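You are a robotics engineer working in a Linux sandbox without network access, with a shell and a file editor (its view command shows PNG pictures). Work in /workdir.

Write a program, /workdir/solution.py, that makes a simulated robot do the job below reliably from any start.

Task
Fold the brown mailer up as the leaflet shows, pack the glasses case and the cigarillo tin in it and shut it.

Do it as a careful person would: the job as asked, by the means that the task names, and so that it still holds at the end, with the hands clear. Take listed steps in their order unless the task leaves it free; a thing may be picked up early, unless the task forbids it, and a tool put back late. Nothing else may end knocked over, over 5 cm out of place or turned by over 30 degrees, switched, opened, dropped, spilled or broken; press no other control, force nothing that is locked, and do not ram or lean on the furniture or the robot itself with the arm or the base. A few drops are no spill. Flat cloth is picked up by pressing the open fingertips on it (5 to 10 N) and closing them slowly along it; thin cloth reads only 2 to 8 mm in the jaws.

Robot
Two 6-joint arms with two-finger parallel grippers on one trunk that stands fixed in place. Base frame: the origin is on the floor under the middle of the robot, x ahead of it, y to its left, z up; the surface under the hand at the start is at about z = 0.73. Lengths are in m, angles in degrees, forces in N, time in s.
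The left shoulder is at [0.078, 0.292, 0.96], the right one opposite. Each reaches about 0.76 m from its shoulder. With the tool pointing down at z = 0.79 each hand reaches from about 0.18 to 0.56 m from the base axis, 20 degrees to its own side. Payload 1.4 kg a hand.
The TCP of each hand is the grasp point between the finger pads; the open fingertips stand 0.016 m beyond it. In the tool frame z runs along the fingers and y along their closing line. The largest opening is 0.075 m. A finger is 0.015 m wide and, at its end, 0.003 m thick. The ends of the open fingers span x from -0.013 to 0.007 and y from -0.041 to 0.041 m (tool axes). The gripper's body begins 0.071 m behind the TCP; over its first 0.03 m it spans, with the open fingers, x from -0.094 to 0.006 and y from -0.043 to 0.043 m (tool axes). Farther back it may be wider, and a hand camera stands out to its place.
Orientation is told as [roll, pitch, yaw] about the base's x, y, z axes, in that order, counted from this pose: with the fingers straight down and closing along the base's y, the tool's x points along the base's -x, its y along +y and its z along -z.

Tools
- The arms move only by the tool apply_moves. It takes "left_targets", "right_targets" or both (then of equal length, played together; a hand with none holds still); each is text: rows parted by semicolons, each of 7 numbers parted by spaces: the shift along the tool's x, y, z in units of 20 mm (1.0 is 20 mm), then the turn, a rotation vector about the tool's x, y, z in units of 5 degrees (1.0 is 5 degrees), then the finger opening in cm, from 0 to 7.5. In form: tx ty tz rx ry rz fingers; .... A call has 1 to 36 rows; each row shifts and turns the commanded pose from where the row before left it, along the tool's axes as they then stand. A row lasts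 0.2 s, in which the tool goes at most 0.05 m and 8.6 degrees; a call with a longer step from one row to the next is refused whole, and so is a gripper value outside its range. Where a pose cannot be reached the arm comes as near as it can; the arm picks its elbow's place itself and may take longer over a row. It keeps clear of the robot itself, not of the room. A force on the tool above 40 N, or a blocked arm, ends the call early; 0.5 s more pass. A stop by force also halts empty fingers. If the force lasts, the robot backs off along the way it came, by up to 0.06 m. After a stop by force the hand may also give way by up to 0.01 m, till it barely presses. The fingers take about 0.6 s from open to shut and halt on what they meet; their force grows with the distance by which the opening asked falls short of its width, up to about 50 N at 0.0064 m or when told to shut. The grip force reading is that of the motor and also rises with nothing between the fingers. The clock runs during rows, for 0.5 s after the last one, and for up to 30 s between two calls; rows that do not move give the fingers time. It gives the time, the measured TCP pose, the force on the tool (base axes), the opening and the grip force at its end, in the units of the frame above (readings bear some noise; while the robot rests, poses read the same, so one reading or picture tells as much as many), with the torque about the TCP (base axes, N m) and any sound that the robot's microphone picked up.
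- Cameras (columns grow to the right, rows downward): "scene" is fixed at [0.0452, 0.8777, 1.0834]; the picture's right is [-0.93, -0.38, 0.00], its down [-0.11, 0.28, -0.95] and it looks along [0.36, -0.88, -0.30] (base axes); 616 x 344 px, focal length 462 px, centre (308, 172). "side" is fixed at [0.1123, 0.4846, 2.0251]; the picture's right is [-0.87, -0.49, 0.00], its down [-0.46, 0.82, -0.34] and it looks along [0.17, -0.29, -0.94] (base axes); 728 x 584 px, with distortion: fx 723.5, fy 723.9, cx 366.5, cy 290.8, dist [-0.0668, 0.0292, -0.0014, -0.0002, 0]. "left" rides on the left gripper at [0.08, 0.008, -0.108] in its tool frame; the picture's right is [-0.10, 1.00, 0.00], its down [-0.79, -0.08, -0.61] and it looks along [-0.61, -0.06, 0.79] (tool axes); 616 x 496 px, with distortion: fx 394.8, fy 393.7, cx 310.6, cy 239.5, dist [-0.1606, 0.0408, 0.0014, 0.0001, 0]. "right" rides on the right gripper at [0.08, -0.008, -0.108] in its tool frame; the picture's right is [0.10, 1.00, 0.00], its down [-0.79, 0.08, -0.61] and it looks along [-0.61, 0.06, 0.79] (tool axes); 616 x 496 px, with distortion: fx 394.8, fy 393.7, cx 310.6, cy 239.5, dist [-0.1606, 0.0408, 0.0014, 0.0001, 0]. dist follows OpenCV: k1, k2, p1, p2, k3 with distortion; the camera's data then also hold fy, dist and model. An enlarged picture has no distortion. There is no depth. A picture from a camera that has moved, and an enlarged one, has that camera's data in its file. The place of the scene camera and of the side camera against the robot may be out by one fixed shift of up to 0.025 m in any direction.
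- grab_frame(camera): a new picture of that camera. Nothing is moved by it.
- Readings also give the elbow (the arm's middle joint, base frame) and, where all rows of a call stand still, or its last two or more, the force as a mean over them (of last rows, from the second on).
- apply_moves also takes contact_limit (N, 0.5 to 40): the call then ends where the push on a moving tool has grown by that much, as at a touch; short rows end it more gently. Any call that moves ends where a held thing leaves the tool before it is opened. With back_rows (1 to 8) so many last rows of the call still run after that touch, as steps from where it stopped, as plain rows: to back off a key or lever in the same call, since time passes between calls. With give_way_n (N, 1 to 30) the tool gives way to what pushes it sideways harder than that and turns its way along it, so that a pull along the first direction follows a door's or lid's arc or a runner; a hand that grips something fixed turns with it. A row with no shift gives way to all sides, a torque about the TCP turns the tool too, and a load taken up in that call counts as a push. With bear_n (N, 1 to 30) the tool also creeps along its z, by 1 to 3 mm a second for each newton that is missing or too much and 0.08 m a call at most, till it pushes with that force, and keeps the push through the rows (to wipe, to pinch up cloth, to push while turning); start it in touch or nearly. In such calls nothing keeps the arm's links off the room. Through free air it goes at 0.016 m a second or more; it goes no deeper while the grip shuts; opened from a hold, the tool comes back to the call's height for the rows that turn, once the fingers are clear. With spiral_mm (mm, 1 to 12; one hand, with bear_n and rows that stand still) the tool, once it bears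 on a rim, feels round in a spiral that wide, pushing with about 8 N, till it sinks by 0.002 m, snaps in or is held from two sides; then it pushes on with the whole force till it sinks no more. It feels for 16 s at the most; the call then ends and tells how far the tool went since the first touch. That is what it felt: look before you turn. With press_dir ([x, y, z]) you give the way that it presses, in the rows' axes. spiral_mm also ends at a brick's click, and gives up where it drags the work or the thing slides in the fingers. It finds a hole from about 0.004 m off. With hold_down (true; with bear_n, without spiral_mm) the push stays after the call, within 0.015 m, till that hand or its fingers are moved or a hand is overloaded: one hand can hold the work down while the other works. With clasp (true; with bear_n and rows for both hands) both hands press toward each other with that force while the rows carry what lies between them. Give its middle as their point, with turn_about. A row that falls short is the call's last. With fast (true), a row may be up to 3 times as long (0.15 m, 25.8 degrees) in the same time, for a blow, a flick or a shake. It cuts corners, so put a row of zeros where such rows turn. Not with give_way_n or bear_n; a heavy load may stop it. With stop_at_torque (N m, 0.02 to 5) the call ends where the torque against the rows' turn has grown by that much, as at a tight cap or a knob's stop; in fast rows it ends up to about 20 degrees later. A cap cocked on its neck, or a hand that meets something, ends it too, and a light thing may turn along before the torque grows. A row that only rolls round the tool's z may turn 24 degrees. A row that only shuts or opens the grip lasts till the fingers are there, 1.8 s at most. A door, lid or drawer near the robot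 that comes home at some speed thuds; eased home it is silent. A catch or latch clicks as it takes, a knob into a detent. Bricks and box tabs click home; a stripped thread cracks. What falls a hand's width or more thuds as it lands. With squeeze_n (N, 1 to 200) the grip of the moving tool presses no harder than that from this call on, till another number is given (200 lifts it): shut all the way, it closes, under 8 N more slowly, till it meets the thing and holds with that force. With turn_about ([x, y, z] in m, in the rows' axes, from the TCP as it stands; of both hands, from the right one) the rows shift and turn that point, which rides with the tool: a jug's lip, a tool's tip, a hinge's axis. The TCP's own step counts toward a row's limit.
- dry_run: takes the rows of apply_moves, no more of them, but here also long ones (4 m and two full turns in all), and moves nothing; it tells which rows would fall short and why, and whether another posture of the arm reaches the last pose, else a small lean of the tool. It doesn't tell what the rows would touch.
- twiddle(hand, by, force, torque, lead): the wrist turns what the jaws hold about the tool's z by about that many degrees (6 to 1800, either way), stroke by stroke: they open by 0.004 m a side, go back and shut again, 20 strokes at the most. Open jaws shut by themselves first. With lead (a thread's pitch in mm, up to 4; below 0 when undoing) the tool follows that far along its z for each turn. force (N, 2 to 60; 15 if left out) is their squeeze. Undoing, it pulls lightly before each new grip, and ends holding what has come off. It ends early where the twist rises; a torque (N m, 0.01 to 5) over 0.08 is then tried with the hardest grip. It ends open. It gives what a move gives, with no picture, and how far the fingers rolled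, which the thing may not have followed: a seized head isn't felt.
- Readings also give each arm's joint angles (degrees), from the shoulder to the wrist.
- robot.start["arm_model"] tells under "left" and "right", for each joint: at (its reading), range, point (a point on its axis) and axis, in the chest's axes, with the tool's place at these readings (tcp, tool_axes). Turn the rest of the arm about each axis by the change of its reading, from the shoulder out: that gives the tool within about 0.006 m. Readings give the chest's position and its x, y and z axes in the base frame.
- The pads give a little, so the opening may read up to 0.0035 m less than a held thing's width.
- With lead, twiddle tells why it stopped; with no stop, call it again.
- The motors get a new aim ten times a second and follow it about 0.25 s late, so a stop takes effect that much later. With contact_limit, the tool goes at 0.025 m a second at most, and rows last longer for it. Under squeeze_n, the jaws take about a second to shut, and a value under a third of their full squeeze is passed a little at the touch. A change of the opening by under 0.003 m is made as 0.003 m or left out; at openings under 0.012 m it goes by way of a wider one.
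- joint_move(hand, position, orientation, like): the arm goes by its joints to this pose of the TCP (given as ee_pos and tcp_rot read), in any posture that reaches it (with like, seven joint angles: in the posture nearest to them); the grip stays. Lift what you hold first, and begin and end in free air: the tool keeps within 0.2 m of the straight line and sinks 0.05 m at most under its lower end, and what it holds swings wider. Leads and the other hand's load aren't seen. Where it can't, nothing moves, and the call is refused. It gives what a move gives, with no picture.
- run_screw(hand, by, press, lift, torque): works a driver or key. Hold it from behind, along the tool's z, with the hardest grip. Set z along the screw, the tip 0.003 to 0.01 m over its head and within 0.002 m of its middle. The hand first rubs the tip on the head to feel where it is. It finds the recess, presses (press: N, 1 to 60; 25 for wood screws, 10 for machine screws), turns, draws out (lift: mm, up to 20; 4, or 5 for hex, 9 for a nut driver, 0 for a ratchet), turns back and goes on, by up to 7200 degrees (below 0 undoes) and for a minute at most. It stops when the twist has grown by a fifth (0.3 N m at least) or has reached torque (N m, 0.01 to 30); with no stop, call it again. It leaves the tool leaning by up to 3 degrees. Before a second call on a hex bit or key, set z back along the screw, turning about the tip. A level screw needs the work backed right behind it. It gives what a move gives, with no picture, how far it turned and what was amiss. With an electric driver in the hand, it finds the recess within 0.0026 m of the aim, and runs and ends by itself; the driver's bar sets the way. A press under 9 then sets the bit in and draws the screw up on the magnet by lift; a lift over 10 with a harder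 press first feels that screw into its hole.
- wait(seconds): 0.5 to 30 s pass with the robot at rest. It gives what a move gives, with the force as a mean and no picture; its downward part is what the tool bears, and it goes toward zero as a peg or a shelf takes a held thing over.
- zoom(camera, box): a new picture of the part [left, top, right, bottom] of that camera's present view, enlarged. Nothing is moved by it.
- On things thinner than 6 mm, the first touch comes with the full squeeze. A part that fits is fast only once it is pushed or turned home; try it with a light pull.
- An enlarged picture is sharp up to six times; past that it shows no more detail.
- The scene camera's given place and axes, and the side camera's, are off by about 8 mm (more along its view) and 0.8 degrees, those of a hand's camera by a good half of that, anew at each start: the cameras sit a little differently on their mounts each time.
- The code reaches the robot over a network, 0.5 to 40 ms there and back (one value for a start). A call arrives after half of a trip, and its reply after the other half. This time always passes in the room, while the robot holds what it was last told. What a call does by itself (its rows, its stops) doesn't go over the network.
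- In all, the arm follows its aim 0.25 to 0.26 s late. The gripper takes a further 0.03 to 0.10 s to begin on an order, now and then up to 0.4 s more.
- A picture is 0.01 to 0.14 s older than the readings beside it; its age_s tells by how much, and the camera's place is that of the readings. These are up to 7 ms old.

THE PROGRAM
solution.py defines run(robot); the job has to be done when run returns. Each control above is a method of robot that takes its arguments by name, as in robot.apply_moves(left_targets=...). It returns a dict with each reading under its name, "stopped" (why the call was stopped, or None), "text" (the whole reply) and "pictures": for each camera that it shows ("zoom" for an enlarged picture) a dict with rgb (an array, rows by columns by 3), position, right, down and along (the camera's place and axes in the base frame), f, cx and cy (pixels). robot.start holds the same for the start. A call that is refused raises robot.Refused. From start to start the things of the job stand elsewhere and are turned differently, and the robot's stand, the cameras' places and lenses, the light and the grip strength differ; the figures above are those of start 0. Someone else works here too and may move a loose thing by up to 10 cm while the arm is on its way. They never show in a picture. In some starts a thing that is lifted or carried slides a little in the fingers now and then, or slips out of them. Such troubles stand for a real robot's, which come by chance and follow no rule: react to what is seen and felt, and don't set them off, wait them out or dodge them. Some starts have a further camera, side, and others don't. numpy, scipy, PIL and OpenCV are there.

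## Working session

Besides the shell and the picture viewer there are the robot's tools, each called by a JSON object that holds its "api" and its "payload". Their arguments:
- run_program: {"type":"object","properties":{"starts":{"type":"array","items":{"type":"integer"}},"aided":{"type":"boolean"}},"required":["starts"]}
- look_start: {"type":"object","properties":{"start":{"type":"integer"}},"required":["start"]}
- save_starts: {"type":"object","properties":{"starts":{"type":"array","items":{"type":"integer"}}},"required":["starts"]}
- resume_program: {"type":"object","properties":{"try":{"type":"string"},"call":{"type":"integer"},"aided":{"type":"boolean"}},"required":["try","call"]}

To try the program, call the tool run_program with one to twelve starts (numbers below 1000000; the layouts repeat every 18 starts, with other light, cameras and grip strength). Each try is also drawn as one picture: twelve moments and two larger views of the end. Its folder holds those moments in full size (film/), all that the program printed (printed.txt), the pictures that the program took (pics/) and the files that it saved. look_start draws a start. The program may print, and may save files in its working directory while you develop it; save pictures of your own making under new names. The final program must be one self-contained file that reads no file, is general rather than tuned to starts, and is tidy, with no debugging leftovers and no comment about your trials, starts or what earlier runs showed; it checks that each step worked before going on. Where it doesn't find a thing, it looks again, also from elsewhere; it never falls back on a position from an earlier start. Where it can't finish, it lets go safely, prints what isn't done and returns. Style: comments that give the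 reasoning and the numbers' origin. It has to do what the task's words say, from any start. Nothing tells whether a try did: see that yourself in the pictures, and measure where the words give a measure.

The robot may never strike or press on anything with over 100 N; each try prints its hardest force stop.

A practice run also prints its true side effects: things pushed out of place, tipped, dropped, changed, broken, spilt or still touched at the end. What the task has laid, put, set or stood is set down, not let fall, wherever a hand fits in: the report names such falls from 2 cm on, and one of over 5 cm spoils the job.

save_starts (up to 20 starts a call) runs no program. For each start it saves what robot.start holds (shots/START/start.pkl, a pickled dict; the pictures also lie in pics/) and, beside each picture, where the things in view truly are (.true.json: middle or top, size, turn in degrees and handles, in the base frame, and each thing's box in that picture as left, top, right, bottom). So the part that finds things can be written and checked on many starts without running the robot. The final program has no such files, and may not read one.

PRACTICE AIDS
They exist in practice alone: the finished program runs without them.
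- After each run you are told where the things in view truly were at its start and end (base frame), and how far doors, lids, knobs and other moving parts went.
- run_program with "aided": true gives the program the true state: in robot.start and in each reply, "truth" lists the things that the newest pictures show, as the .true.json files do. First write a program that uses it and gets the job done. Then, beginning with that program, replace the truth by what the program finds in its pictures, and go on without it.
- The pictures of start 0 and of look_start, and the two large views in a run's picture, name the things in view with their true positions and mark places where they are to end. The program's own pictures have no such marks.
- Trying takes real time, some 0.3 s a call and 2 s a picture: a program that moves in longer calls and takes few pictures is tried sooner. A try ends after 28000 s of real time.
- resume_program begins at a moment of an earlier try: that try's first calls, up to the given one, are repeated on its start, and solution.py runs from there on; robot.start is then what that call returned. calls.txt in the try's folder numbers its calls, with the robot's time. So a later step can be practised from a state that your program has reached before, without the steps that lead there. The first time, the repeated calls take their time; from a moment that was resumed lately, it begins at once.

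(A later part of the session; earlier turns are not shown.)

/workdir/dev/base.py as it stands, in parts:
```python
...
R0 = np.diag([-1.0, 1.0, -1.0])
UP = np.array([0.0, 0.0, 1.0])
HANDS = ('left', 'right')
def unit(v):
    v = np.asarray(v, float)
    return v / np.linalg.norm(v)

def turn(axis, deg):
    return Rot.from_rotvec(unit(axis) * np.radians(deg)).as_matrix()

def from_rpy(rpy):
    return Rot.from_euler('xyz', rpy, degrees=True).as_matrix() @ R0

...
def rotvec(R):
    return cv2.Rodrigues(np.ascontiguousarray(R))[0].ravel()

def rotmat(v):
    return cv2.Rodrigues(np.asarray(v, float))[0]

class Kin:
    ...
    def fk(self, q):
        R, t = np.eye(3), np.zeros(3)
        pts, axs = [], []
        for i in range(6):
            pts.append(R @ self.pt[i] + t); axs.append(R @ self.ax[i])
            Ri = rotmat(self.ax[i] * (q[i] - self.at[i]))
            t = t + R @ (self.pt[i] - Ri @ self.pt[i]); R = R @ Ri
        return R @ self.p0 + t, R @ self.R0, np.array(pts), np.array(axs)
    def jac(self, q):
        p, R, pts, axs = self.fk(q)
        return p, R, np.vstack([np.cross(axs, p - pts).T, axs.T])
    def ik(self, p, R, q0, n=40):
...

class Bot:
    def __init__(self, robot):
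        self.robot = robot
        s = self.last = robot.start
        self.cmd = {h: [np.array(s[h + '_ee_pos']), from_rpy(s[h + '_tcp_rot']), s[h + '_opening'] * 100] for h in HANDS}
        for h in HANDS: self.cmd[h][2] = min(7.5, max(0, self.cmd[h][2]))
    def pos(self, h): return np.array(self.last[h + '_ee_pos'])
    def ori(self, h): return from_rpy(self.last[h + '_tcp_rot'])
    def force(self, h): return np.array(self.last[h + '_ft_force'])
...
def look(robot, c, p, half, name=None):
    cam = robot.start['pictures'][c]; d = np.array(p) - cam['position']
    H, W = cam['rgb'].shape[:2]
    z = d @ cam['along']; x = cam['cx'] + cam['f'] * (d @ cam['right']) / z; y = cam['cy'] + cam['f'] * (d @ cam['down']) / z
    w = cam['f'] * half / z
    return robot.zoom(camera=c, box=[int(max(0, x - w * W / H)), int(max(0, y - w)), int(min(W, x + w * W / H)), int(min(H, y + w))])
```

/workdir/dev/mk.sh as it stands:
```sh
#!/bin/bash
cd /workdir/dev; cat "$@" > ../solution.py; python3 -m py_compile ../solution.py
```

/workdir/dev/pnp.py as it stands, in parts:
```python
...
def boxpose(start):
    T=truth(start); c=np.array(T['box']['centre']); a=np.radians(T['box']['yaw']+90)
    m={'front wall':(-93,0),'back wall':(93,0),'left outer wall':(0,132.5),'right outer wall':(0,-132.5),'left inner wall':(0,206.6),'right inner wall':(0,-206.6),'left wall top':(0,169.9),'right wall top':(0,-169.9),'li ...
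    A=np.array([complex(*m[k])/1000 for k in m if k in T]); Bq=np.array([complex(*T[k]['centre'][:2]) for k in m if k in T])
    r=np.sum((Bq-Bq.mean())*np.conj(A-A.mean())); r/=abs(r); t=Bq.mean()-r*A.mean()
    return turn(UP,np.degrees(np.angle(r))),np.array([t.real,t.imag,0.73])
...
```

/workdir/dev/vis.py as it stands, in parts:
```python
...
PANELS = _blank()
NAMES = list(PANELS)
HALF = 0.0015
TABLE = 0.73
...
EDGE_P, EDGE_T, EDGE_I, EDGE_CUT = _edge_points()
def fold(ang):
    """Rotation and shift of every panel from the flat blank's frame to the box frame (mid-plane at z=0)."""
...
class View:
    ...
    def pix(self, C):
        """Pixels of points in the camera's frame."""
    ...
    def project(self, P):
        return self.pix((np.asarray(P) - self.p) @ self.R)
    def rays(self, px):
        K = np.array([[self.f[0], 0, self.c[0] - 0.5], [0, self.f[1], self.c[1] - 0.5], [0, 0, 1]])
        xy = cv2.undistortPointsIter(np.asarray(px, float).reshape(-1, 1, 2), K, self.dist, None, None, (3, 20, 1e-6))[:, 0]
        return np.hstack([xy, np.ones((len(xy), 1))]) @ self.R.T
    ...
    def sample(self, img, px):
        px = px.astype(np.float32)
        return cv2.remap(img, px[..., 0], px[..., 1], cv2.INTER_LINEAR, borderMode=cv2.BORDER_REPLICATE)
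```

{"api": "run_program", "payload": {"starts": [16]}}

```text
start 16: the program ran to its end; ended at 37 s after 43 calls; force stops 0; side effects: none; picture: runs/007_start16/film.png
truly, at the start (base frame, m): brown mailer middle [0.479, 0.155, 0.731], turned -79.0 degrees; glasses case middle [0.584, -0.177, 0.748], turned 116.0 degrees; brown mailer inside top [0.483, 0.156, 0.733], turned -79.0 degrees; cigarillo tin middle [0.505, -0.216, 0.747], turned 116.0 degrees; brown mailer left inner wall middle [0.439, 0.358, 0.731], turned to 0.0 degrees (shut 90.0, open 0.0); brown mailer left wall top middle [0.446, 0.322, 0.731], turned to 0.0 degrees (shut 90.0, open 0.0); brown mailer left front ear middle [0.366, 0.256, 0.731], turned to -0.0 degrees (shut 90.0, open 0.0); brown mailer left outer wall middle [0.453, 0.285, 0.731], turned to -0.0 degrees (shut 90.0, open 0.0); brown mailer left back ear middle [0.546, 0.292, 0.731], turned to 0.0 degrees (shut 90.0, open 0.0); grey parts board middle [0.545, -0.197, 0.734], turned 116.0 degrees; brown mailer left lid wing middle [0.639, 0.301, 0.731], turned to 0.0 degrees (shut 90.0, open 0.0)
truly, at the end (base frame, m): brown mailer middle [0.479, 0.155, 0.731], turned -79.0 degrees; glasses case middle [0.584, -0.177, 0.748], turned 116.0 degrees; brown mailer inside top [0.483, 0.156, 0.733], turned -79.0 degrees; cigarillo tin middle [0.505, -0.216, 0.747], turned 116.0 degrees; brown mailer left front ear middle [0.366, 0.256, 0.731], turned to -0.0 degrees (shut 90.0, open 0.0); brown mailer right inner wall middle [0.52, -0.047, 0.731], turned to 0.0 degrees (shut 90.0, open 0.0); brown mailer right wall top middle [0.513, -0.011, 0.731], turned to 0.0 degrees (shut 90.0, open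 0.0); brown mailer left wall top middle [0.446, 0.322, 0.731], turned to 0.0 degrees (shut 90.0, open 0.0); grey parts board middle [0.545, -0.197, 0.734], turned 116.0 degrees; brown mailer left inner wall middle [0.439, 0.358, 0.731], turned to 0.0 degrees (shut 90.0, open 0.0); brown mailer right front ear middle [0.413, 0.018, 0.731], turned to -0.0 degrees (shut 90.0, open 0.0); brown mailer left outer wall middle [0.453, 0.285, 0.731], turned to -0.0 degrees (shut 90.0, open 0.0); brown mailer right outer wall middle [0.505, 0.025, 0.731], turned to -0.0 degrees (shut 90.0, open 0.0); brown mailer front wall middle [0.388, 0.137, 0.731], turned to 0.0 degrees (shut 90.0, open 0.0); brown mailer right back ear middle [0.593, 0.054, 0.731], turned to 0.0 degrees (shut 90.0, open 0.0); brown mailer left back ear middle [0.546, 0.292, 0.731], turned to 0.0 degrees (shut 90.0, open 0.0)
truly, parts that move: brown mailer left inner wall turns from 90 (shut) to 0 (open) degrees: 0 at the start, 0 to 0 on the way, 0 at the end; brown mailer left wall top turns from 90 (shut) to 0 (open) degrees: 0 at the start, 0 to 0 on the way, 0 at the end; brown mailer left front ear turns from 90 (shut) to 0 (open) degrees: -0 at the start, -0 to -0 on the way, -0 at the end; brown mailer left outer wall turns from 90 (shut) to 0 (open) degrees: -0 at the start, -0 to -0 on the way, -0 at the end; brown mailer left back ear turns from 90 (shut) to 0 (open) degrees: 0 at the start, 0 to 0 on the way, 0 at the end; brown mailer left lid wing turns from 90 (shut) to 0 (open) degrees: 0 at the start, 0 to 0 on the way, 0 at the end; brown mailer right inner wall turns from 90 (shut) to 0 (open) degrees: 0 at the start, 0 to 0 on the way, 0 at the end; brown mailer right wall top turns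 from 90 (shut) to 0 (open) degrees: 0 at the start, 0 to 0 on the way, 0 at the end
```

```bash
cd /workdir; python3 -c "
import pickle,numpy as np,glob
np.set_printoptions(precision=2,suppress=True,linewidth=200,floatmode='fixed',sign=' ')
for a,l,r,fl,fr in pickle.load(open(glob.glob('runs/007*/log.pkl')[0],'rb')):
    w=a*np.array([.5,1,1,1,1,1]); print('%4.1f'%a,l-w,r-w)
"
```

```text
 0.0 [-0.18  0.91 -0.63  0.63 -0.19 -0.28] [-0.11 -1.24  0.79  0.05 -0.56 -0.55]
-2.0 [ 0.24  0.68  0.56  0.90  0.50  0.44] [ 0.39  0.78  0.03  1.31  0.47  0.69]
-4.0 [ 0.27  1.04  0.20  1.05  0.68  0.41] [ 0.37  1.59  0.57  1.25  0.68  0.84]
-5.0 [ 0.33  0.91  0.69  1.10  0.64  0.63] [ 0.17  1.73  0.27  1.14  0.37  0.52]
-5.0 [ 0.22  0.96  0.53  1.15  0.46  0.32] [ 0.17  1.62  0.23  0.99  0.17  0.47]
-4.5 [ 0.07  0.43  0.08  0.61  0.08 -0.08] [ 0.03  1.09 -0.17  0.24 -0.20  0.03]
-4.0 [-0.18 -0.00 -0.48  0.19 -0.41 -0.58] [-0.08  0.62 -0.63 -0.29 -0.59 -0.44]
-3.5 [-0.25 -0.51 -0.91 -0.21 -0.71 -0.72] [-0.27  0.18 -0.44 -0.69 -0.76 -0.54]
-3.0 [-0.46 -0.90 -0.65 -0.50 -0.97 -0.89] [-0.36 -0.30 -0.43 -1.04 -0.55 -0.53]
-2.5 [-0.28 -0.84 -0.85 -0.45 -0.65 -0.69] [-0.56 -0.76 -0.52 -0.72 -0.86 -0.64]
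-2.0 [-0.51 -0.61 -0.81 -0.55 -0.89 -0.79] [-0.43 -1.31 -0.81 -0.74 -0.80 -0.69]
-1.5 [-0.34 -0.80 -0.60 -0.63 -0.74 -0.58] [-0.33 -1.28 -0.56 -0.82 -0.64 -0.47]
-1.0 [-0.22 -0.73 -0.64 -0.58 -0.62 -0.41] [-0.29 -1.17 -0.80 -0.61 -0.57 -0.51]
-0.5 [-0.39 -0.61 -0.69 -0.59 -0.55 -0.44] [-0.40 -1.07 -1.15 -0.32 -0.66 -0.70]
 0.0 [-0.23 -0.90 -0.54 -0.65 -0.51 -0.23] [-0.45 -0.78 -0.71 -0.24 -0.74 -0.61]
 0.5 [-0.33 -0.87 -0.59 -0.54 -0.70 -0.79] [-0.35 -1.19 -0.49 -0.49 -0.72 -0.61]
 1.0 [-0.43 -0.78 -0.85 -0.28 -0.70 -0.63] [-0.31 -1.24 -0.77 -0.54 -0.59 -0.75]
 1.5 [-0.43 -1.05 -0.56 -0.48 -0.73 -0.78] [-0.31 -0.95 -0.95 -0.45 -0.67 -0.27]
 2.0 [-0.49 -1.04 -0.54 -0.49 -0.78 -0.79] [-0.30 -1.25 -0.45 -0.72 -0.70 -0.30]
 2.5 [-0.58 -0.60 -0.97 -0.28 -0.88 -0.64] [-0.27 -1.18 -0.61 -0.79 -0.68 -0.32]
 3.0 [-0.61 -0.76 -0.70 -0.46 -0.75 -0.93] [-0.32 -1.11 -0.86 -0.45 -0.76 -0.39]
 3.0 [-0.58 -0.60 -0.72 -0.39 -0.67 -0.80] [-0.34 -1.15 -0.78 -0.50 -0.76 -0.41]
 3.0 [-0.58 -0.60 -0.72 -0.39 -0.67 -0.80] [-0.30 -1.12 -0.81 -0.45 -0.67 -0.36]
 2.5 [-0.41 -0.15 -0.19  0.03 -0.26 -0.37] [-0.06 -0.66 -0.26  0.04 -0.17  0.13]
 2.0 [-0.07  0.31  0.32  0.46  0.25  0.11] [-0.01 -0.20  0.16  0.45  0.18  0.50]
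 1.5 [ 0.12  0.80  0.81  0.58  0.67  0.56] [ 0.20  0.34  0.57  0.74  0.69  0.53]
 1.0 [ 0.23  0.91  0.78  0.66  0.74  0.72] [ 0.32  0.87  0.62  1.07  0.78  0.82]
 0.5 [ 0.44  1.10  0.78  0.76  0.71  0.79] [ 0.52  1.25  0.63  1.00  0.63  0.71]
 0.0 [ 0.52  0.77  1.10  0.63  0.58  0.62] [ 0.45  1.73  0.42  0.96  0.51  0.62]
-0.5 [ 0.56  1.08  0.69  0.83  0.70  0.51] [ 0.49  1.89  0.65  1.00  0.73  0.57]
-1.0 [ 0.30  0.94  0.89  0.68  0.60  0.60] [ 0.47  1.64  0.42  0.98  0.63  0.69]
-1.5 [ 0.45  0.83  0.95  0.64  0.47  0.60] [ 0.33  1.83  0.77  0.94  0.47  0.68]
-2.0 [ 0.63  0.63  1.17  0.73  0.83  0.73] [ 0.45  1.80  0.57  0.94  0.63  0.78]
-2.5 [ 0.54  0.89  1.08  0.59  0.74  0.69] [ 0.35  1.82  0.84  0.86  0.48  0.74]
-3.0 [ 0.40  0.95  0.98  0.67  0.53  0.61] [ 0.37  1.59  0.93  0.54  0.51  0.59]
-3.0 [ 0.39  0.95  0.93  0.63  0.42  0.50] [ 0.36  1.59  0.78  0.55  0.46  0.56]
 3.0 [-0.26 -0.12 -0.71 -0.57 -0.63 -0.48] [-0.30 -0.79 -0.82 -0.32 -0.88 -0.61]
 3.0 [-0.27 -0.13 -0.69 -0.56 -0.54 -0.39] [-0.27 -0.82 -0.71 -0.31 -0.58 -0.16]
 3.0 [-0.24 -0.13 -0.68 -0.57 -0.53 -0.46] [-0.27 -0.81 -0.69 -0.33 -0.58 -0.16]
-3.0 [ 0.66  0.86  0.46  0.86  0.83  0.77] [ 0.37  1.11  1.27  0.47  1.07  0.81]
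-3.0 [ 0.65  0.88  0.42  0.89  0.72  0.66] [ 0.33  1.04  1.33  0.38  0.57  0.58]
-3.0 [ 0.63  0.81  0.48  0.79  0.71  0.64] [ 0.32  1.06  1.28  0.41  0.57  0.58]
```

```bash
cd /workdir/dev
cat > apex.py <<'E'
exec(open('/workdir/dev/base.py').read()); exec(open('/workdir/dev/vis.py').read())
import pickle
def tip_pixel(view, guess):
    x, y = np.round(guess).astype(int)
    win = cv2.resize(view.im[y - 40:y + 50, x - 45:x + 45].mean(-1), None, fx=4, fy=4, interpolation=cv2.INTER_CUBIC)
    dark, light = np.percentile(win[240:], 10), np.median(win[:160])
    if light < dark * 1.6 + 10: return None
    n, lab, st, _ = cv2.connectedComponentsWithStats((win < (dark + light) / 2).astype(np.uint8))
    k = [i for i in range(1, n) if st[i, 1] + st[i, 3] == 360 and st[i, 4] > 3000]
    if len(k) != 1 or st[k[0], 1] < 8: return None
    rows, cols = np.nonzero(lab == k[0])
    top = rows < rows.min() + 24
    if not 300 < top.sum() < 1400: return None
    return np.array([cols[top].mean() + 0.5, rows[top].mean() + 0.5]) / 4 - 0.5 + [x - 45, y - 40]
if __name__=='__main__':
  np.set_printoptions(precision=1,suppress=True,linewidth=200)
  A={'left':[],'right':[]}
  for s in range(18):
    d=pickle.load(open(f'/workdir/shots/{s}/start.pkl','rb'))
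    for h in HANDS:
        v=View(d['pictures'][h]); p=np.array(d[h+'_ee_pos']); R=from_rpy(d[h+'_tcp_rot'])
        px=[tip_pixel(v,v.project(p+R@[0.005,sg*0.039,0.016])) for sg in (-1,1)]
        if any(x is None for x in px): print(s,h,px); continue
        r=v.rays(np.array(px))@R; c=(v.p-p)@R
        t=np.linalg.lstsq(np.stack([-r[0],r[1]],1),[0,0.078,0],rcond=None)[0]
        mid=c+(r[0]*t[0]+r[1]*t[1])/2
        A[h].append(mid*1000); print(s,h,mid*1000,c*1000,(r[1]*t[1]-r[0]*t[0])*1000,v.f,v.dist[0])
  for h in A: print(h,np.mean(A[h],0),np.std(A[h],0),len(A[h]))
E
python3 apex.py
```

```text
0 left [-0.5  2.  20.8] [  80.7    8.3 -108. ] [-0.1 78.  -0.1] [394.8 393.7] -0.1606
0 right [-0.8  2.1 17.3] [  79.3   -7.3 -106.9] [ 0.4 78.   0.3] [394.8 393.7] -0.1606
1 left [ 9.1  1.7 11. ] [  79.     8.2 -107.6] [ 0.1 78.   0.1] [394.8 393.7] -0.1606
1 right [ 3.9  1.8 15.1] [  79.8   -8.  -107.2] [ 0.3 78.   0.2] [394.8 393.7] -0.1606
2 left [ 5.  -5.1 13.5] [  80.7    7.8 -107.9] [-0.3 78.  -0.2] [394.8 393.7] -0.1606
2 right [11.6  7.8 -6. ] [  79.7   -7.5 -107.4] [ 3.7 77.7  2.5] [394.8 393.7] -0.1606
3 left [ 6.   1.1 17.2] [  78.8    8.4 -107.8] [-0.4 78.  -0.2] [394.8 393.7] -0.1606
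3 right [None, array([406.8, 205. ])]
4 left [ 4.7  3.6 15.6] [  79.5    6.7 -107.6] [-0.5 78.  -0.3] [394.8 393.7] -0.1606
4 right [array([205.7, 193.3]), None]
5 left [ 5.4 -0.9  4.3] [  79.2    7.4 -107.7] [-0. 78. -0.] [394.8 393.7] -0.1606
5 right [ 8.4 -3.6 12.6] [  79.9   -8.1 -107. ] [-0.5 78.  -0.3] [394.8 393.7] -0.1606
6 left [ 3.6 -0.  15.3] [  79.6    7.1 -107.6] [-0.2 78.  -0.1] [394.8 393.7] -0.1606
6 right [array([184.7, 182.1]), None]
7 left [ 7.5 -4.4 13.2] [  80.2    8.5 -107.8] [-0.1 78.  -0. ] [394.8 393.7] -0.1606
7 right [None, array([422.8, 212. ])]
8 left [11.7 -0.8 17. ] [  79.7    8.5 -107.4] [ 0.2 78.   0.1] [394.8 393.7] -0.1606
8 right [None, array([406.2, 218.3])]
9 left [ 1.8  0.5 14.7] [  80.1    8.7 -107.7] [ 0.7 78.   0.4] [394.8 393.7] -0.1606
9 right [None, array([413.9, 203.8])]
10 left [13.6  0.8  4.8] [  79.4    7.2 -107.9] [-0.1 78.  -0.1] [394.8 393.7] -0.1606
10 right [None, None]
11 left [ 9.5 -2.2  8.3] [  79.4    8.1 -107.7] [ 0.1 78.   0. ] [394.8 393.7] -0.1606
11 right [12.9  3.2  8.2] [  79.5   -8.  -107.2] [-0.8 78.  -0.5] [394.8 393.7] -0.1606
12 left [ 6.   3.1 14.9] [  79.4    8.4 -107.6] [ 0.7 78.   0.4] [394.8 393.7] -0.1606
12 right [11.6 -2.1  6.5] [  79.5   -8.3 -107.3] [ 0.2 78.   0.1] [394.8 393.7] -0.1606
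13 left [ 6.2  0.1 10.3] [  79.7    6.6 -107.6] [-0.2 78.  -0.1] [394.8 393.7] -0.1606
13 right [ 1.7 -1.5 11.4] [  80.7   -7.6 -107.2] [ 0.1 78.   0.1] [394.8 393.7] -0.1606
14 left [6.3 0.5 7.2] [  79.3    9.  -107.8] [ 0.7 78.   0.4] [394.8 393.7] -0.1606
14 right [None, array([412.4, 200.5])]
15 left [ 0.8 -3.5 17.6] [  79.1    7.2 -107.9] [-0.1 78.  -0. ] [394.8 393.7] -0.1606
15 right [None, array([415.5, 208.6])]
16 left [None, array([420.8, 171.8])]
16 right [None, array([409.8, 201. ])]
17 left [ 3.7  4.5 16.8] [  80.1    7.1 -107.8] [ 0.1 78.   0.1] [394.8 393.7] -0.1606
17 right [ 7.2  2.9 15.4] [  80.2   -7.3 -106.7] [-0.5 78.  -0.3] [394.8 393.7] -0.1606
left [ 5.9  0.1 13.1] [3.6 2.6 4.6] 17
right [ 7.1  1.3 10.1] [4.7 3.4 7. ] 8
```

```bash
cd /workdir/dev; cat > est.py <<'E'

HINGES = NAMES[1:]
def _moves(hinge, name):
    while name is not None and name != hinge:
        name = PANELS[name]['parent']
    return name == hinge
CARRIES = np.array([[_moves(h, n) for n in NAMES] for h in HINGES])
APEX = np.array([0.006, 0.039, 0.0135])
LAG_GAIN = np.array([0.3, 0.1, 0.08, 0.17, 0.2, 0.2])

def gravity_torque(kin, q):
    p, R, pts, axs = kin.fk(q)
    hand = p + R @ [-0.044, 0, -0.13]
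    loads = [(1.0, hand, 6), (0.6, pts[3], 3), (0.6, (pts[2] + pts[3]) / 2, 3), (1.0, (pts[1] + pts[2]) / 2, 2)]
    tau = np.zeros(6)
    for m, c, n in loads:
        d = c - pts[:n]
        tau[:n] += 9.8 * m * (d[:, 0] * axs[:n, 1] - d[:, 1] * axs[:n, 0])
    return tau

def tip_pixel(view, guess):
    x, y = np.round(guess).astype(int)
    win = cv2.resize(view.im[y - 40:y + 50, x - 45:x + 45].mean(-1), None, fx=4, fy=4, interpolation=cv2.INTER_CUBIC)
    dark, light = np.percentile(win[240:], 10), np.percentile(win[:160], 25)
    if light < dark * 1.5 + 8: return None
    n, lab, st, _ = cv2.connectedComponentsWithStats((win < (dark + light) / 2).astype(np.uint8))
    k = [i for i in range(1, n) if st[i, 1] + st[i, 3] == 360 and st[i, 4] > 3000]
    if len(k) != 1 or st[k[0], 1] < 8: return None
    rows, cols = np.nonzero(lab == k[0])
    top = rows < rows.min() + 24
    if not 300 < top.sum() < 1400: return None
    return np.array([cols[top].mean() + 0.5, rows[top].mean() + 0.5]) / 4 - 0.5 + [x - 45, y - 40]

class World:
    def __init__(self, kin):
        self.kin = kin
        self.at, x, s = {}, [], []
        def add(name, mean, sd):
            self.at[name] = slice(len(x), len(x) + len(sd)); x.extend(mean); s.extend(sd)
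        for h in HANDS:
            add(h, np.radians([0] * 6 + [0, 0.1, 1, 1]), np.radians([1, 1.3, 1.5, 1.7, 1.7, 2, 0.1, 0.2, 0.7, 0.7]))
            add(h + ' cam', [0] * 3, np.radians([0.5] * 3))
        for c in ('scene', 'side'):
            add(c, [0] * 6, [0.015] * 3 + [0.015] * 3)
        add('box', [0] * 3, [0.1, 0.1, 0.5])
        add('fold', [0] * len(HINGES), [1e-3] * len(HINGES))
        add('play', [0] * 6, [1] * 6)
        self.x, self.P = np.array(x, float), np.diag(np.array(s) ** 2)
        self.mount = {h: np.zeros(3) for h in HANDS}
        self.local = {h: np.zeros(6) for h in HANDS}
    def basis(self, h, q):
        tau = gravity_torque(self.kin[h], q) - [0, 8, 4.5, 0, 0, 0]
        return np.hstack([np.eye(6), np.diag(tau)[:, 1:5]])
    def offset(self, h, q):
        return self.basis(h, q) @ self.x[self.at[h]] + self.local[h]
    def frame(self, x=None):
        bx, by, a = (self.x if x is None else x)[self.at['box']]
        return rotmat(UP * a), np.array([bx, by, TABLE])
    def angles(self, x=None):
        return dict(zip(HINGES, np.degrees((self.x if x is None else x)[self.at['fold']])))
    def panels(self, x=None):
        Rb, c = self.frame(x)
        Rs, ts = fold(self.angles(x))
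        return Rb @ Rs, ts @ Rb.T + c
    def loosen(self, i, sd, keep=True):
        if not keep:
            self.P[i, :] = 0; self.P[:, i] = 0
        self.P[i, i] += sd ** 2
    def camera(self, shot, x):
        """Camera pose, and its twist (shift of its place, turn) per state variable."""
        A = np.zeros((6, len(x)))
        name = shot['name']
        if name in HANDS:
            Bq = self.basis(name, shot['q'])
            q = shot['q'] + LAG_GAIN * shot['lag'] + Bq @ x[self.at[name]] + x[self.at['play']]
            p, R, pts, axs = self.kin[name].fk(q)
            D = rotmat(x[self.at[name + ' cam']])
            tip = APEX * [1, 0, 1]
            pc = p + R @ (tip + D @ (shot['p'] + self.mount[name] - tip))
            J = np.vstack([np.cross(axs, pc - pts).T, axs.T])
            A[:, self.at[name]] = J @ Bq
            A[:, self.at['play']] = J
            A[:, self.at[name + ' cam']] = np.vstack([np.cross(R.T, pc - p - R @ tip).T, R])
            return R @ D @ shot['R'], pc, A
        d = x[self.at[name]]
        A[:, self.at[name]] = np.eye(6)
        return rotmat(d[3:]) @ shot['R'], shot['p'] + d[:3], A
    def edges(self, shot, x, sel):
        """Pixels, outward normals and Jacobian along the normals of the model's edge points."""
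        v = shot['view']
        Rc, pc, A = self.camera(shot, x)
        Rs, ts = self.panels(x)
        i = EDGE_I[sel]
        face = np.sign(np.sum(Rs[:, :, 2] * (pc - ts), 1))
        P = np.einsum('nij,nj->ni', Rs[i], EDGE_P[sel] + np.outer(face[i] * HALF, UP)) + ts[i]
        T = np.einsum('nij,nj->ni', Rs[i], EDGE_T[sel])
        N = np.cross(T, Rs[i][:, :, 2])
        C = (P - pc) @ Rc
        a = v.pix(C)
        G = np.stack([(v.pix(C + 1e-5 * Rc[k]) - a) / 1e-5 for k in range(3)], -1)
        t = np.einsum('nij,nj->ni', G, T)
        n = np.stack([t[:, 1], -t[:, 0]], 1) / (np.linalg.norm(t, axis=1)[:, None] + 1e-9)
        g = np.einsum('ni,nij->nj', n, G)
        flip = np.where(np.sum(g * N, 1) < 0, -1, 1)[:, None]
        n, g = n * flip, g * flip
        J = -np.hstack([g, np.cross(P - pc, g)]) @ A
        c = self.frame(x)[1]
        J[:, self.at['box']] = np.column_stack([g[:, :2], np.cross(P - c, g)[:, 2]])
        M = np.cross(P, g)
        for k, hname in enumerate(HINGES):
            ax = Rs[k + 1] @ PANELS[hname]['axis']; piv = Rs[k + 1] @ PANELS[hname]['at'] + ts[k + 1]
            J[:, self.at['fold'].start + k] = CARRIES[k][i] * (M @ ax - g @ np.cross(ax, piv))
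        ok = (C[:, 2] > 0.03) & (np.abs(C[:, :2]).max(1) < C[:, 2]) & (a > 5).all(1) & (a < v.size - 5).all(1)
        return a, n, J, ok, P
    def fit(self, shot, x0, ranges):
        v = shot['view']
        sel = np.nonzero(EDGE_CUT)[0]
        x = x0.copy()
        Pi = np.linalg.inv(self.P)
        for reach in ranges:
            a, n, J, ok, _ = self.edges(shot, x, sel)
            s = np.arange(-reach - 2, reach + 2.1)
            px = a[:, None] + s[None, :, None] * n[:, None]
            k = v.sample(v.warm, px)
            g = (k[:, :-4] + 1.5 * k[:, 1:-3] - 1.5 * k[:, 3:-1] - k[:, 4:]) / 2.5
            g[v.sample(shot['mask'], px)[:, 2:-2] > 0] = 0
            j = np.clip((g * np.exp(-0.5 * (s[2:-2] / reach) ** 2)).argmax(1), 1, g.shape[1] - 2)
            i = np.arange(len(j))
            d = s[2:-2][j] + np.clip(0.5 * (g[i, j - 1] - g[i, j + 1]) / np.minimum(g[i, j - 1] - 2 * g[i, j] + g[i, j + 1], -1e-6), -1, 1)
            ok &= g[i, j] > 0.04
            dx = np.zeros(len(x)); sc = max(0.7, reach / 4)
            for _ in range(4):
                r = d - J @ dx
                w = ok / (1 + (r / sc) ** 2) ** 2 / sc ** 2 / 8
                H = J.T @ (J * w[:, None]) + Pi
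                dx = np.linalg.solve(H, J.T @ (w * d) - Pi @ (x - self.x))
            x += dx
        good = ok & (np.abs(d - J @ dx) < 1.5)
        return dict(x=x, H=H, good=int(good.sum()), seen=int(ok.sum()), cost=(x - self.x) @ Pi @ (x - self.x))
    def update(self, shot, tries=6, seed=0):
        v = shot['view']
        m = ((v.im.mean(-1) < 75) & (v.warm < 0.12)).astype(np.uint8)
        shot['mask'] = cv2.dilate(cv2.morphologyEx(m, cv2.MORPH_OPEN, np.ones((9, 9), np.uint8)), np.ones((9, 9), np.uint8)).astype(np.float32)
        pl = self.at['play']
        self.x[pl] = 0
        for i, sd in zip(range(pl.start, pl.stop), np.radians([0.15, 0.2, 0.2, 0.3, 0.35, 0.35])):
            self.loosen(i, sd, keep=False)
        rng = np.random.default_rng(seed)
        L = np.linalg.cholesky(self.P + 1e-14 * np.eye(len(self.x)))
        best = None
        for k in range(tries):
            f = self.fit(shot, self.x + (k > 0) * L @ rng.normal(size=len(self.x)), (40, 30, 20, 12, 8, 5, 4, 3)[(k == 0) * 2:])
            if best is None or f['good'] - f['cost'] > best['good'] - best['cost']: best = f
        if best['good'] > 50:
            self.x, self.P = best['x'], np.linalg.inv(best['H'])
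            self.P = (self.P + self.P.T) / 2
            if shot['name'] in HANDS: self.local[shot['name']] = self.x[pl].copy()
        return best
E
cat > arm.py <<'E'

class Halt(Exception):
    pass

class Arm:
    def __init__(self, name, start, world):
        self.name, self.world, self.kin = name, world, world.kin[name]
        self.cmd = (np.array(start[name + '_ee_pos']), from_rpy(start[name + '_tcp_rot']))
        self.grip = float(np.clip(start[name + '_opening'] * 100, 0, 7.5))
        self.read(start)
        self.play = np.zeros(6)
        self.aim = self.true()
        self.q_aim = self.q + world.offset(name, self.q)
        self.q_des = self.q.copy()
    def read(self, r):
        h = self.name
        self.p_read, self.R_read = np.array(r[h + '_ee_pos']), from_rpy(r[h + '_tcp_rot'])
        q = np.radians(np.array(r[h + '_joint angles'])[[0, 1, 3, 4, 5, 6]])
        self.q = self.kin.ik(self.p_read, self.R_read, q, 3)[0]
        self.lag = self.q - self.kin.ik(*self.cmd, self.q, 6)[0]
        self.force, self.opening = np.array(r[h + '_ft_force']), r[h + '_opening']
    def q_true(self):
        return self.q + LAG_GAIN * self.lag + self.world.offset(self.name, self.q)
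    def true(self):
        return self.kin.fk(self.q_true())[:2]
    def band(self, q):
        return np.radians([0.4, 0.3 + 0.09 * abs(gravity_torque(self.kin, q)[1]), 0.75, 0.7, 0.65, 0.6])
    def command(self, p, R):
        """The pose to command so that the hand truly comes to p, R."""
        q, err = self.kin.ik(p, R, self.q_aim)
        if err > 0.004: raise Halt('the %s arm cannot reach %s' % (self.name, np.round(p, 3)))
        d = self.band(q)
        self.play = np.clip(self.play + 4 * (q - self.q_aim), -d, d)
        self.aim, self.q_aim = (p, R), q
        return self.target()
    def target(self):
        off = self.world.offset(self.name, self.q_aim - self.world.offset(self.name, self.q_aim))
        q = self.q_aim - off + self.play * (1 + LAG_GAIN)
        return self.kin.fk(np.clip(q, self.kin.lim[:, 0] + 0.005, self.kin.lim[:, 1] - 0.005))[:2]
    def rows(self, pose, grip):
        p0, Ra = self.cmd
        p, R = pose
        rv = rotvec(Ra.T @ R)
        n = int(max(np.linalg.norm(p - p0) / 0.049, np.degrees(np.linalg.norm(rv)) / 8.5)) + 1
        self.grip = grip
        return n, rv
    def row(self, pose, grip):
        p0, Ra = self.cmd
        self.cmd, self.grip = pose, grip
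        return ' '.join('%.5f' % x for x in [*(Ra.T @ (pose[0] - p0) / 0.02), *(np.degrees(rotvec(Ra.T @ pose[1])) / 5), grip])

def between(a, b, t):
    return a[0] + (b[0] - a[0]) * t, a[1] @ rotmat(rotvec(a[1].T @ b[1]) * t)

def gaps(a, b, step, dang):
    return int(np.ceil(max(np.linalg.norm(b[0] - a[0]) / step, np.degrees(np.linalg.norm(rotvec(a[1].T @ b[1]))) / dang, 1 - 1e-9)))

class Rig:
    def __init__(self, robot):
        self.robot = robot
        s = self.last = robot.start
        chest = np.array(s['chest position'])
        self.world = World({h: Kin(s['arm_model'][h], chest) for h in HANDS})
        self.arm = {h: Arm(h, s, self.world) for h in HANDS}
    def send(self, cmds, **kw):
        """cmds: per hand, a list of (commanded pose, grip)."""
        n = max(len(c) for c in cmds.values())
        seq, at = [], {h: self.arm[h].cmd for h in cmds}
        for i in range(n):
            nxt = {h: c[min(i, len(c) - 1)] for h, c in cmds.items()}
            m = max(gaps(at[h], nxt[h][0], 0.049, 8.5) for h in cmds)
            seq += [{h: (between(at[h], nxt[h][0], (k + 1) / m), nxt[h][1]) for h in cmds} for k in range(m)]
            at = {h: nxt[h][0] for h in cmds}
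        for a in range(0, len(seq), 36):
            args = {h + '_targets': ';'.join(self.arm[h].row(*s[h]) for s in seq[a:a + 36]) for h in cmds}
            self.take(self.robot.apply_moves(**args, **kw))
            if self.last['stopped']:
                print('STOP', self.last['stopped'])
                break
    def take(self, r):
        self.last = r
        for a in self.arm.values(): a.read(r)
    def move(self, step=0.025, dang=6, rest=0, **kw):
        cmds = {}
        for h in HANDS:
            if h not in kw: continue
            a = self.arm[h]; out = []; grip = a.grip
            for w in kw.pop(h):
                p, R, g = (list(w) + [None, None])[:3]
                to = (a.aim[0] if p is None else np.array(p, float), a.aim[1] if R is None else R)
                grip = grip if g is None else g
                fr = a.aim; n = gaps(fr, to, step, dang)
                out += [(a.command(*between(fr, to, (i + 1) / n)), grip) for i in range(n)]
            cmds[h] = out + out[-1:] * rest
        self.send(cmds, **kw)
    def settle(self, h, tol=0.0015, tries=5):
        """Nudge the joints that rest short of their aim."""
        a = self.arm[h]
        for _ in range(tries):
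            p, R = a.true()
            if np.linalg.norm(p - a.aim[0]) < tol and np.linalg.norm(rotvec(R.T @ a.aim[1])) < 0.03: return True
            e = a.q_aim - a.q_true()
            J = a.kin.jac(a.q_aim)[2]
            big = np.linalg.norm(J[:3] * e, axis=0) > tol * 0.4
            big |= np.abs(e) > 0.015
            d = a.band(a.q_aim)
            now = (-a.lag * (1 + LAG_GAIN) - e) / (1 + LAG_GAIN)
            push = np.where(np.sign(e) == np.sign(-a.lag), np.maximum(np.abs(a.lag), 0.8 * d), 0.8 * d) * np.sign(e)
            a.play = np.where(big, np.clip(push, -2 * d, 2 * d), now)
            self.send({h: [(a.target(), a.grip)]})
        return False
    def shoot(self, name, box=None):
        r = self.robot.grab_frame(camera=name) if box is None else self.robot.zoom(camera=name, box=box)
        return self.shot(name, r['pictures'][name if box is None else 'zoom'])
    def shot(self, name, pic):
        v = View(pic)
        if name not in HANDS:
            return dict(name=name, view=v, R=v.R, p=v.p)
        a = self.arm[name]
        return dict(name=name, view=v, R=a.R_read.T @ v.R, p=a.R_read.T @ (v.p - a.p_read), q=a.q.copy(), lag=a.lag.copy())
    def find_tips(self, shot):
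        h = shot['name']; v = shot['view']; a = self.arm[h]
        half = APEX[1] - (0.075 - a.opening) / 2
        px = [tip_pixel(v, v.pix((APEX * [1, 0, 1] + [0, s * half, 0] - shot['p']) @ shot['R'])) for s in (-1, 1)]
        if px[0] is None or px[1] is None: return None
        r = v.rays(np.array(px)) @ v.R @ shot['R'].T
        t = np.linalg.lstsq(np.stack([-r[0], r[1]], 1), [0, 2 * half, 0], rcond=None)[0]
        if np.linalg.norm(r[1] * t[1] - r[0] * t[0] - [0, 2 * half, 0]) > 0.002: return None
        return APEX * [1, 0, 1] - shot['p'] - (r[0] * t[0] + r[1] * t[1]) / 2
    def B(self, u, v, z):
        Rb, c = self.world.frame()
        return c + Rb @ np.array([u, v, z]) / 1000
    def inB(self, p):
        Rb, c = self.world.frame()
        return (p - c) @ Rb * 1000
E
cat > dbg.py <<'E'

import pickle, os
np.set_printoptions(precision=1, suppress=True, linewidth=200)
def truth(r):
    return {t['name'].replace('brown mailer', '').strip() or 'box': t for t in r.get('truth', [])}
SHORT = {'front wall': 'front', 'back wall': 'back', 'lid': 'lid'}
for _s, _n in (('left', 'L'), ('right', 'R')):
    SHORT.update({_s + ' front ear': 'fear' + _n, _s + ' back ear': 'bear' + _n, _s + ' outer wall': 'outer' + _n, _s + ' wall top': 'top' + _n, _s + ' inner wall': 'inner' + _n, _s + ' lid wing': 'wing' + _n})
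def tangles(r):
    return {SHORT.get(n, 'flap' if 'flap' in n else n): t['now'] for n, t in truth(r).items() if 'now' in t}
def angles(r):
    T = truth(r)
    s = ' '.join('%s=%.0f' % (n, a) for n, a in tangles(r).items() if abs(a) > 0.7)
    if 'box' in T: s += ' box %s %s t%s' % (T['box']['centre'], T['box']['yaw'] + 90, T['box']['tilt'])
    return s
def look(robot, c, p, half):
    cam = robot.start['pictures'].get(c) or CAMS[c]; d = np.array(p) - cam['position']
    H, W = cam['rgb'].shape[:2]
    z = d @ cam['along']; x = cam['cx'] + cam['f'] * (d @ cam['right']) / z; y = cam['cy'] + cam['f'] * (d @ cam['down']) / z
    w = cam['f'] * half / z
    return robot.zoom(camera=c, box=[int(max(0, x - w * W / H)), int(max(0, y - w)), int(min(W, x + w * W / H)), int(min(H, y + w))])
CAMS = {}
class Counted:
    def __init__(self, robot, n=0): self._r, self.n, self.start, self.Refused = robot, n, robot.start, robot.Refused
    def __getattr__(self, k):
        def f(**kw):
            self.n += 1
            return getattr(self._r, k)(**kw)
        return f
def save(rig, name):
    r = rig.robot; rig.robot = None
    CAMS.update({c: p for c, p in r.start['pictures'].items() if c in ('scene', 'side')})
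    pickle.dump(dict(n=r.n, cams=CAMS, last=rig.last, world={k: v for k, v in vars(rig.world).items() if k != 'kin'}, kin={h: vars(k) for h, k in rig.world.kin.items()},
                     arm={h: {k: v for k, v in vars(a).items() if k not in ('world', 'kin')} for h, a in rig.arm.items()},
                     extra={k: v for k, v in vars(rig).items() if k not in ('robot', 'last', 'world', 'arm')}), open('%s.pkl' % name, 'wb'))
    rig.robot = r
    print('SAVED', name, 'at call', r.n)
def load(robot, path, cls=None):
    d = pickle.load(open(path, 'rb'))
    rig = object.__new__(cls or Rig); rig.robot = Counted(robot, d['n']); rig.last = d['last']; CAMS.update(d['cams'])
    rig.robot.start = dict(robot.start, pictures=dict(CAMS))
    rig.world = object.__new__(World); vars(rig.world).update(d['world']); rig.world.kin = {}
    rig.arm = {}; vars(rig).update(d['extra'])
    for h in HANDS:
        k = rig.world.kin[h] = object.__new__(Kin); vars(k).update(d['kin'][h])
        a = rig.arm[h] = object.__new__(Arm); vars(a).update(d['arm'][h]); a.world, a.kin = rig.world, k
    return rig
def quick_calib(robot):
    rig = Rig(Counted(robot)); W = rig.world
    T = truth(robot.start)
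    W.x[W.at['box']] = [*T['box']['centre'][:2], np.radians(T['box']['yaw'] + 90)]
    i = W.at['box'].start
    for k, sd in enumerate((0.0005, 0.0005, 0.005)): W.loosen(i + k, sd, keep=False)
    rig.move(left=[([0.27, 0.5, 0.98], turn(UP, 30) @ R0, 7.5)], right=[([0.3, -0.35, 0.98], R0, 7.5)])
    for h, sg in (('left', 1), ('right', -1)):
        home = rig.arm[h].aim
        tips = []
        for u, v, z, yaw, tilt in ((60, 100, 150, 0, 0), (20, 120, 100, -60, 20), (60, 60, 100, 50, 10)):
            p = rig.B(u, sg * v, z)
            out = unit(np.r_[(p - [0.06, sg * 0.3, 0])[:2], 0])
            far = np.linalg.norm((p - [0.06, sg * 0.3, 0])[:2])
            R = turn(np.cross(out, UP), tilt + max(0, far - 0.42) * 200) @ turn(UP, np.degrees(np.arctan2(out[1], out[0])) + sg * yaw) @ R0
            rig.move(**{h: [(p, R)]}, rest=2)
            s = rig.shoot(h); t = rig.find_tips(s)
            if t is not None: tips.append(t); W.mount[h] = np.median(tips, 0)
            f = W.update(s)
            print(h, None if t is None else t * 1000, f['good'], f['seen'], '%.1f' % f['cost'], np.degrees(W.x[W.at[h]]), np.degrees(W.local[h]))
        rig.move(**{h: [home]})
    return rig
E
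python3 - <<'E'
s=open('/workdir/dev/base.py').read()
open('/workdir/dev/base_old.py','w').write(s)
open('/workdir/dev/base.py','w').write(s[:s.index('class Bot')])
E
cat > e5.py <<'E'
def run(robot):
    rig = quick_calib(robot); W = rig.world
    Rb = W.frame()[0]
    rig.move(left=[(rig.B(0, 40, 100), Rb @ R0, 7.5), (rig.B(0, 40, 30),)])
    rig.move(left=[(rig.B(0, 40, 5),)], step=0.005)
    save(rig, 'calib')
    a = rig.arm['right']
    Rr = Rb @ turn([1, 0, 0], 20) @ R0
    tip = np.array([0, -0.0375, 0.016])
    P = lambda u, v, z: rig.B(u, v, z) - Rr @ tip
    def show(tag=''):
        p, R = a.true(); print(tag, 'aim', rig.inB(a.aim[0] + a.aim[1] @ tip), 'tip', rig.inB(p + R @ tip), 'F', a.force @ Rb, angles(rig.last))
    rig.move(right=[(P(88, -156, 100), Rr, 7.5), (P(88, -156, 12),)]); show()
    print(rig.settle('right')); show()
    f = W.update(rig.shoot('right'), 2); print(f['good'], f['seen'], f['cost']); show()
    rig.move(right=[(None,)]); print(rig.settle('right')); show()
    for z in (6, 3, 0, -2):
        rig.move(right=[(P(88, -156, z),)]); show()
    f = W.update(rig.shoot('right'), 2); print(f['good'], f['seen'], f['cost']); show()
    for v in (-148, -141, -134):
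        rig.move(right=[(P(88, v, -1),)], step=0.004); show()
    rig.shoot('right')
    for th in list(range(5, 30, 5)) + list(range(30, 140, 15)):
        t = np.radians(th)
        rig.move(right=[(P(88, -95 - 39 * np.cos(t), 1.5 + 39 * np.sin(t)),)], step=0.004); show(th)
        if th in (15, 45, 90): rig.shoot('right')
    for th in range(120, 20, -20):
        t = np.radians(th)
        rig.move(right=[(P(88, -95 - 39 * np.cos(t), 1.5 + 39 * np.sin(t)),)], step=0.004); show(th)
    rig.shoot('right')
E
./mk.sh base.py vis.py est.py arm.py dbg.py e5.py
```

```text
(no output)
```

{"api": "run_program", "payload": {"starts": [11], "aided": true}}

```text
start 11: the program ran to its end; ended at 73 s after 53 calls; force stops 0; side effects: parcel is still touched; picture: runs/008_start11/film.png
truly, at the start (base frame, m): brown mailer middle [0.306, 0.027, 0.731], turned -104.0 degrees; glasses case middle [0.404, -0.417, 0.748], turned -29.0 degrees; brown mailer inside top [0.31, 0.026, 0.733], turned -104.0 degrees; cigarillo tin middle [0.446, -0.34, 0.747], turned -29.0 degrees; grey parts board middle [0.424, -0.38, 0.734], turned -29.0 degrees; brown mailer front wall middle [0.216, 0.049, 0.731], turned to 0.0 degrees (shut 90.0, open 0.0); brown mailer back wall middle [0.397, 0.005, 0.731], turned to -0.0 degrees (shut 90.0, open 0.0); brown mailer right inner wall middle [0.258, -0.174, 0.731], turned to 0.0 degrees (shut 90.0, open 0.0); brown mailer left outer wall middle [0.338, 0.156, 0.731], turned to -0.0 degrees (shut 90.0, open 0.0); brown mailer left front ear middle [0.246, 0.166, 0.731], turned to -0.0 degrees (shut 90.0, open 0.0); brown mailer right outer wall middle [0.275, -0.102, 0.731], turned to -0.0 degrees (shut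 90.0, open 0.0); brown mailer right front ear middle [0.189, -0.069, 0.731], turned to -0.0 degrees (shut 90.0, open 0.0); brown mailer right back ear middle [0.367, -0.113, 0.731], turned to 0.0 degrees (shut 90.0, open 0.0); brown mailer right wall top middle [0.266, -0.138, 0.731], turned to 0.0 degrees (shut 90.0, open 0.0); brown mailer left wall top middle [0.347, 0.192, 0.731], turned to 0.0 degrees (shut 90.0, open 0.0); brown mailer left back ear middle [0.424, 0.123, 0.731], turned to 0.0 degrees (shut 90.0, open 0.0)
truly, at the end (base frame, m): brown mailer middle [0.306, 0.027, 0.731], turned -104.0 degrees; glasses case middle [0.404, -0.417, 0.748], turned -29.0 degrees; brown mailer inside top [0.31, 0.026, 0.733], turned -104.0 degrees; cigarillo tin middle [0.446, -0.34, 0.747], turned -29.0 degrees; brown mailer right back ear middle [0.367, -0.113, 0.731], turned to 0.0 degrees (shut 90.0, open 0.0); brown mailer left outer wall middle [0.338, 0.156, 0.731], turned to 0.0 degrees (shut 90.0, open 0.0); brown mailer back wall middle [0.397, 0.005, 0.731], turned to 0.0 degrees (shut 90.0, open 0.0); brown mailer right outer wall middle [0.275, -0.102, 0.731], turned to 0.0 degrees (shut 90.0, open 0.0); brown mailer right wall top middle [0.266, -0.138, 0.731], turned to -0.0 degrees (shut 90.0, open 0.0); brown mailer front wall middle [0.216, 0.049, 0.731], turned to 0.0 degrees (shut 90.0, open 0.0); brown mailer left back ear middle [0.424, 0.123, 0.731], turned to 0.0 degrees (shut 90.0, open 0.0); brown mailer right lid wing middle [0.459, -0.126, 0.731], turned to 0.0 degrees (shut 90.0, open 0.0); brown mailer right inner wall middle [0.258, -0.174, 0.731], turned to 0.0 degrees (shut 90.0, open 0.0); brown mailer left front ear middle [0.246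, 0.166, 0.731], turned to -0.0 degrees (shut 90.0, open 0.0); brown mailer left wall top middle [0.347, 0.192, 0.731], turned to -0.0 degrees (shut 90.0, open 0.0); brown mailer left inner wall middle [0.355, 0.228, 0.731], turned to 0.0 degrees (shut 90.0, open 0.0)
truly, parts that move: brown mailer front wall turns from 90 (shut) to 0 (open) degrees: 0 at the start, 0 to 0 on the way, 0 at the end; brown mailer back wall turns from 90 (shut) to 0 (open) degrees: -0 at the start, -0 to -0 on the way, 0 at the end; brown mailer right inner wall turns from 90 (shut) to 0 (open) degrees: 0 at the start, 0 to 0 on the way, 0 at the end; brown mailer left outer wall turns from 90 (shut) to 0 (open) degrees: -0 at the start, -0 to -0 on the way, 0 at the end; brown mailer left front ear turns from 90 (shut) to 0 (open) degrees: -0 at the start, -0 to -0 on the way, -0 at the end; brown mailer right outer wall turns from 90 (shut) to 0 (open) degrees: -0 at the start, -0 to -0 on the way, 0 at the end; brown mailer right front ear turns from 90 (shut) to 0 (open) degrees: -0 at the start, -0 to -0 on the way, -0 at the end; brown mailer right back ear turns from 90 (shut) to 0 (open) degrees: 0 at the start, 0 to 8.3 on the way, 0 at the end
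1] -14.0 t0
112 161 1.0277858415845993
 aim [  87.9 -156.    -2. ] tip [  89.4 -156.9    0.7] F [-0.2  0.9  5. ]  box [0.306, 0.027, 0.731] -14.0 t0
 aim [  88. -148.   -1.] tip [  88.8 -153.7    0.6] F [-1.9 -3.2  2. ]  box [0.306, 0.027, 0.731] -14.0 t0
 aim [  88. -141.   -1.] tip [  87.3 -148.2    0.5] F [-1.5 -2.4  2.4]  box [0.306, 0.027, 0.731] -14.0 t0
 aim [  88. -134.   -1.] tip [  87.2 -149.1    0.5] F [-1.5 -5.7  2.5]  box [0.306, 0.027, 0.731] -14.0 t0
5 aim [  88.  -133.9    4.9] tip [  87.2 -149.1    0.5] F [ 0.4 -2.2 -1.5]  box [0.306, 0.027, 0.731] -14.0 t0
10 aim [  88.  -133.4    8.3] tip [  87.7 -149.4    2.2] F [ 1.6 -2.5 -1.6] bearR=3 box [0.306, 0.027, 0.731] -14.0 t0
15 aim [  88.  -132.7   11.6] tip [  87.5 -148.7    4.3] F [ 0.3 -3.8 -2.4] bearR=5 box [0.306, 0.027, 0.731] -14.0 t0
20 aim [  88.  -131.6   14.8] tip [  87.6 -148.9    7.5] F [ 0.6 -3.3 -2.5] bearR=8 box [0.306, 0.027, 0.731] -14.0 t0
25 aim [  88.  -130.3   18. ] tip [  87.  -148.6    9.9] F [ 0.7 -3.4 -2.4] bearR=8 box [0.306, 0.027, 0.731] -14.0 t0
30 aim [  88.  -128.8   21. ] tip [  87.1 -135.3   16.1] F [-0.8 -0.5 -1.5]  box [0.306, 0.027, 0.731] -14.0 t0
45 aim [  88.  -122.6   29.1] tip [  90.7 -126.6   24.8] F [-0.3 -0.8 -1.9]  box [0.306, 0.027, 0.731] -14.0 t0
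60 aim [  88.  -114.5   35.3] tip [  89.3 -116.9   32.3] F [ 0.7 -1.2 -2.2]  box [0.306, 0.027, 0.731] -14.0 t0
75 aim [  88.  -105.1   39.2] tip [  89.3 -105.7   38.9] F [-1.5 -2.   0.1]  box [0.306, 0.027, 0.731] -14.0 t0
90 aim [ 88.  -95.   40.5] tip [  89.  -103.3   39.3] F [-2.1 -1.8  0.2]  box [0.306, 0.027, 0.731] -14.0 t0
105 aim [ 88.  -84.9  39.2] tip [  90.3 -105.    39.6] F [-0.9 -1.9  0.7]  box [0.306, 0.027, 0.731] -14.0 t0
120 aim [ 88.  -75.5  35.3] tip [  90.8 -107.    40.1] F [-1.8 -2.5  0.7]  box [0.306, 0.027, 0.731] -14.0 t0
135 aim [ 88.  -67.4  29.1] tip [  91.1 -108.8   40.7] F [-1.7 -2.1  0.7]  box [0.306, 0.027, 0.731] -14.0 t0
120 aim [ 88.  -75.5  35.3] tip [  86.8 -122.2   46.4] F [ 2.2  1.9 -0.8]  box [0.306, 0.027, 0.731] -14.0 t0
100 aim [ 88.  -88.2  39.9] tip [  84.  -134.4   51.6] F [ 1.7  2.  -1.3]  box [0.306, 0.027, 0.731] -14.0 t0
80 aim [  88.  -101.8   39.9] tip [  83.1 -147.5   51.3] F [ 2.   1.4 -1.5]  box [0.306, 0.027, 0.731] -14.0 t0
60 aim [  88.  -114.5   35.3] tip [  82.4 -161.7   46.9] F [ 2.   2.8 -1.2]  box [0.306, 0.027, 0.731] -14.0 t0
40 aim [  88.  -124.9   26.6] tip [  83.5 -171.2   40.1] F [-0.4  0.5  0.6]  box [0.306, 0.027, 0.731] -14.0 t0
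```

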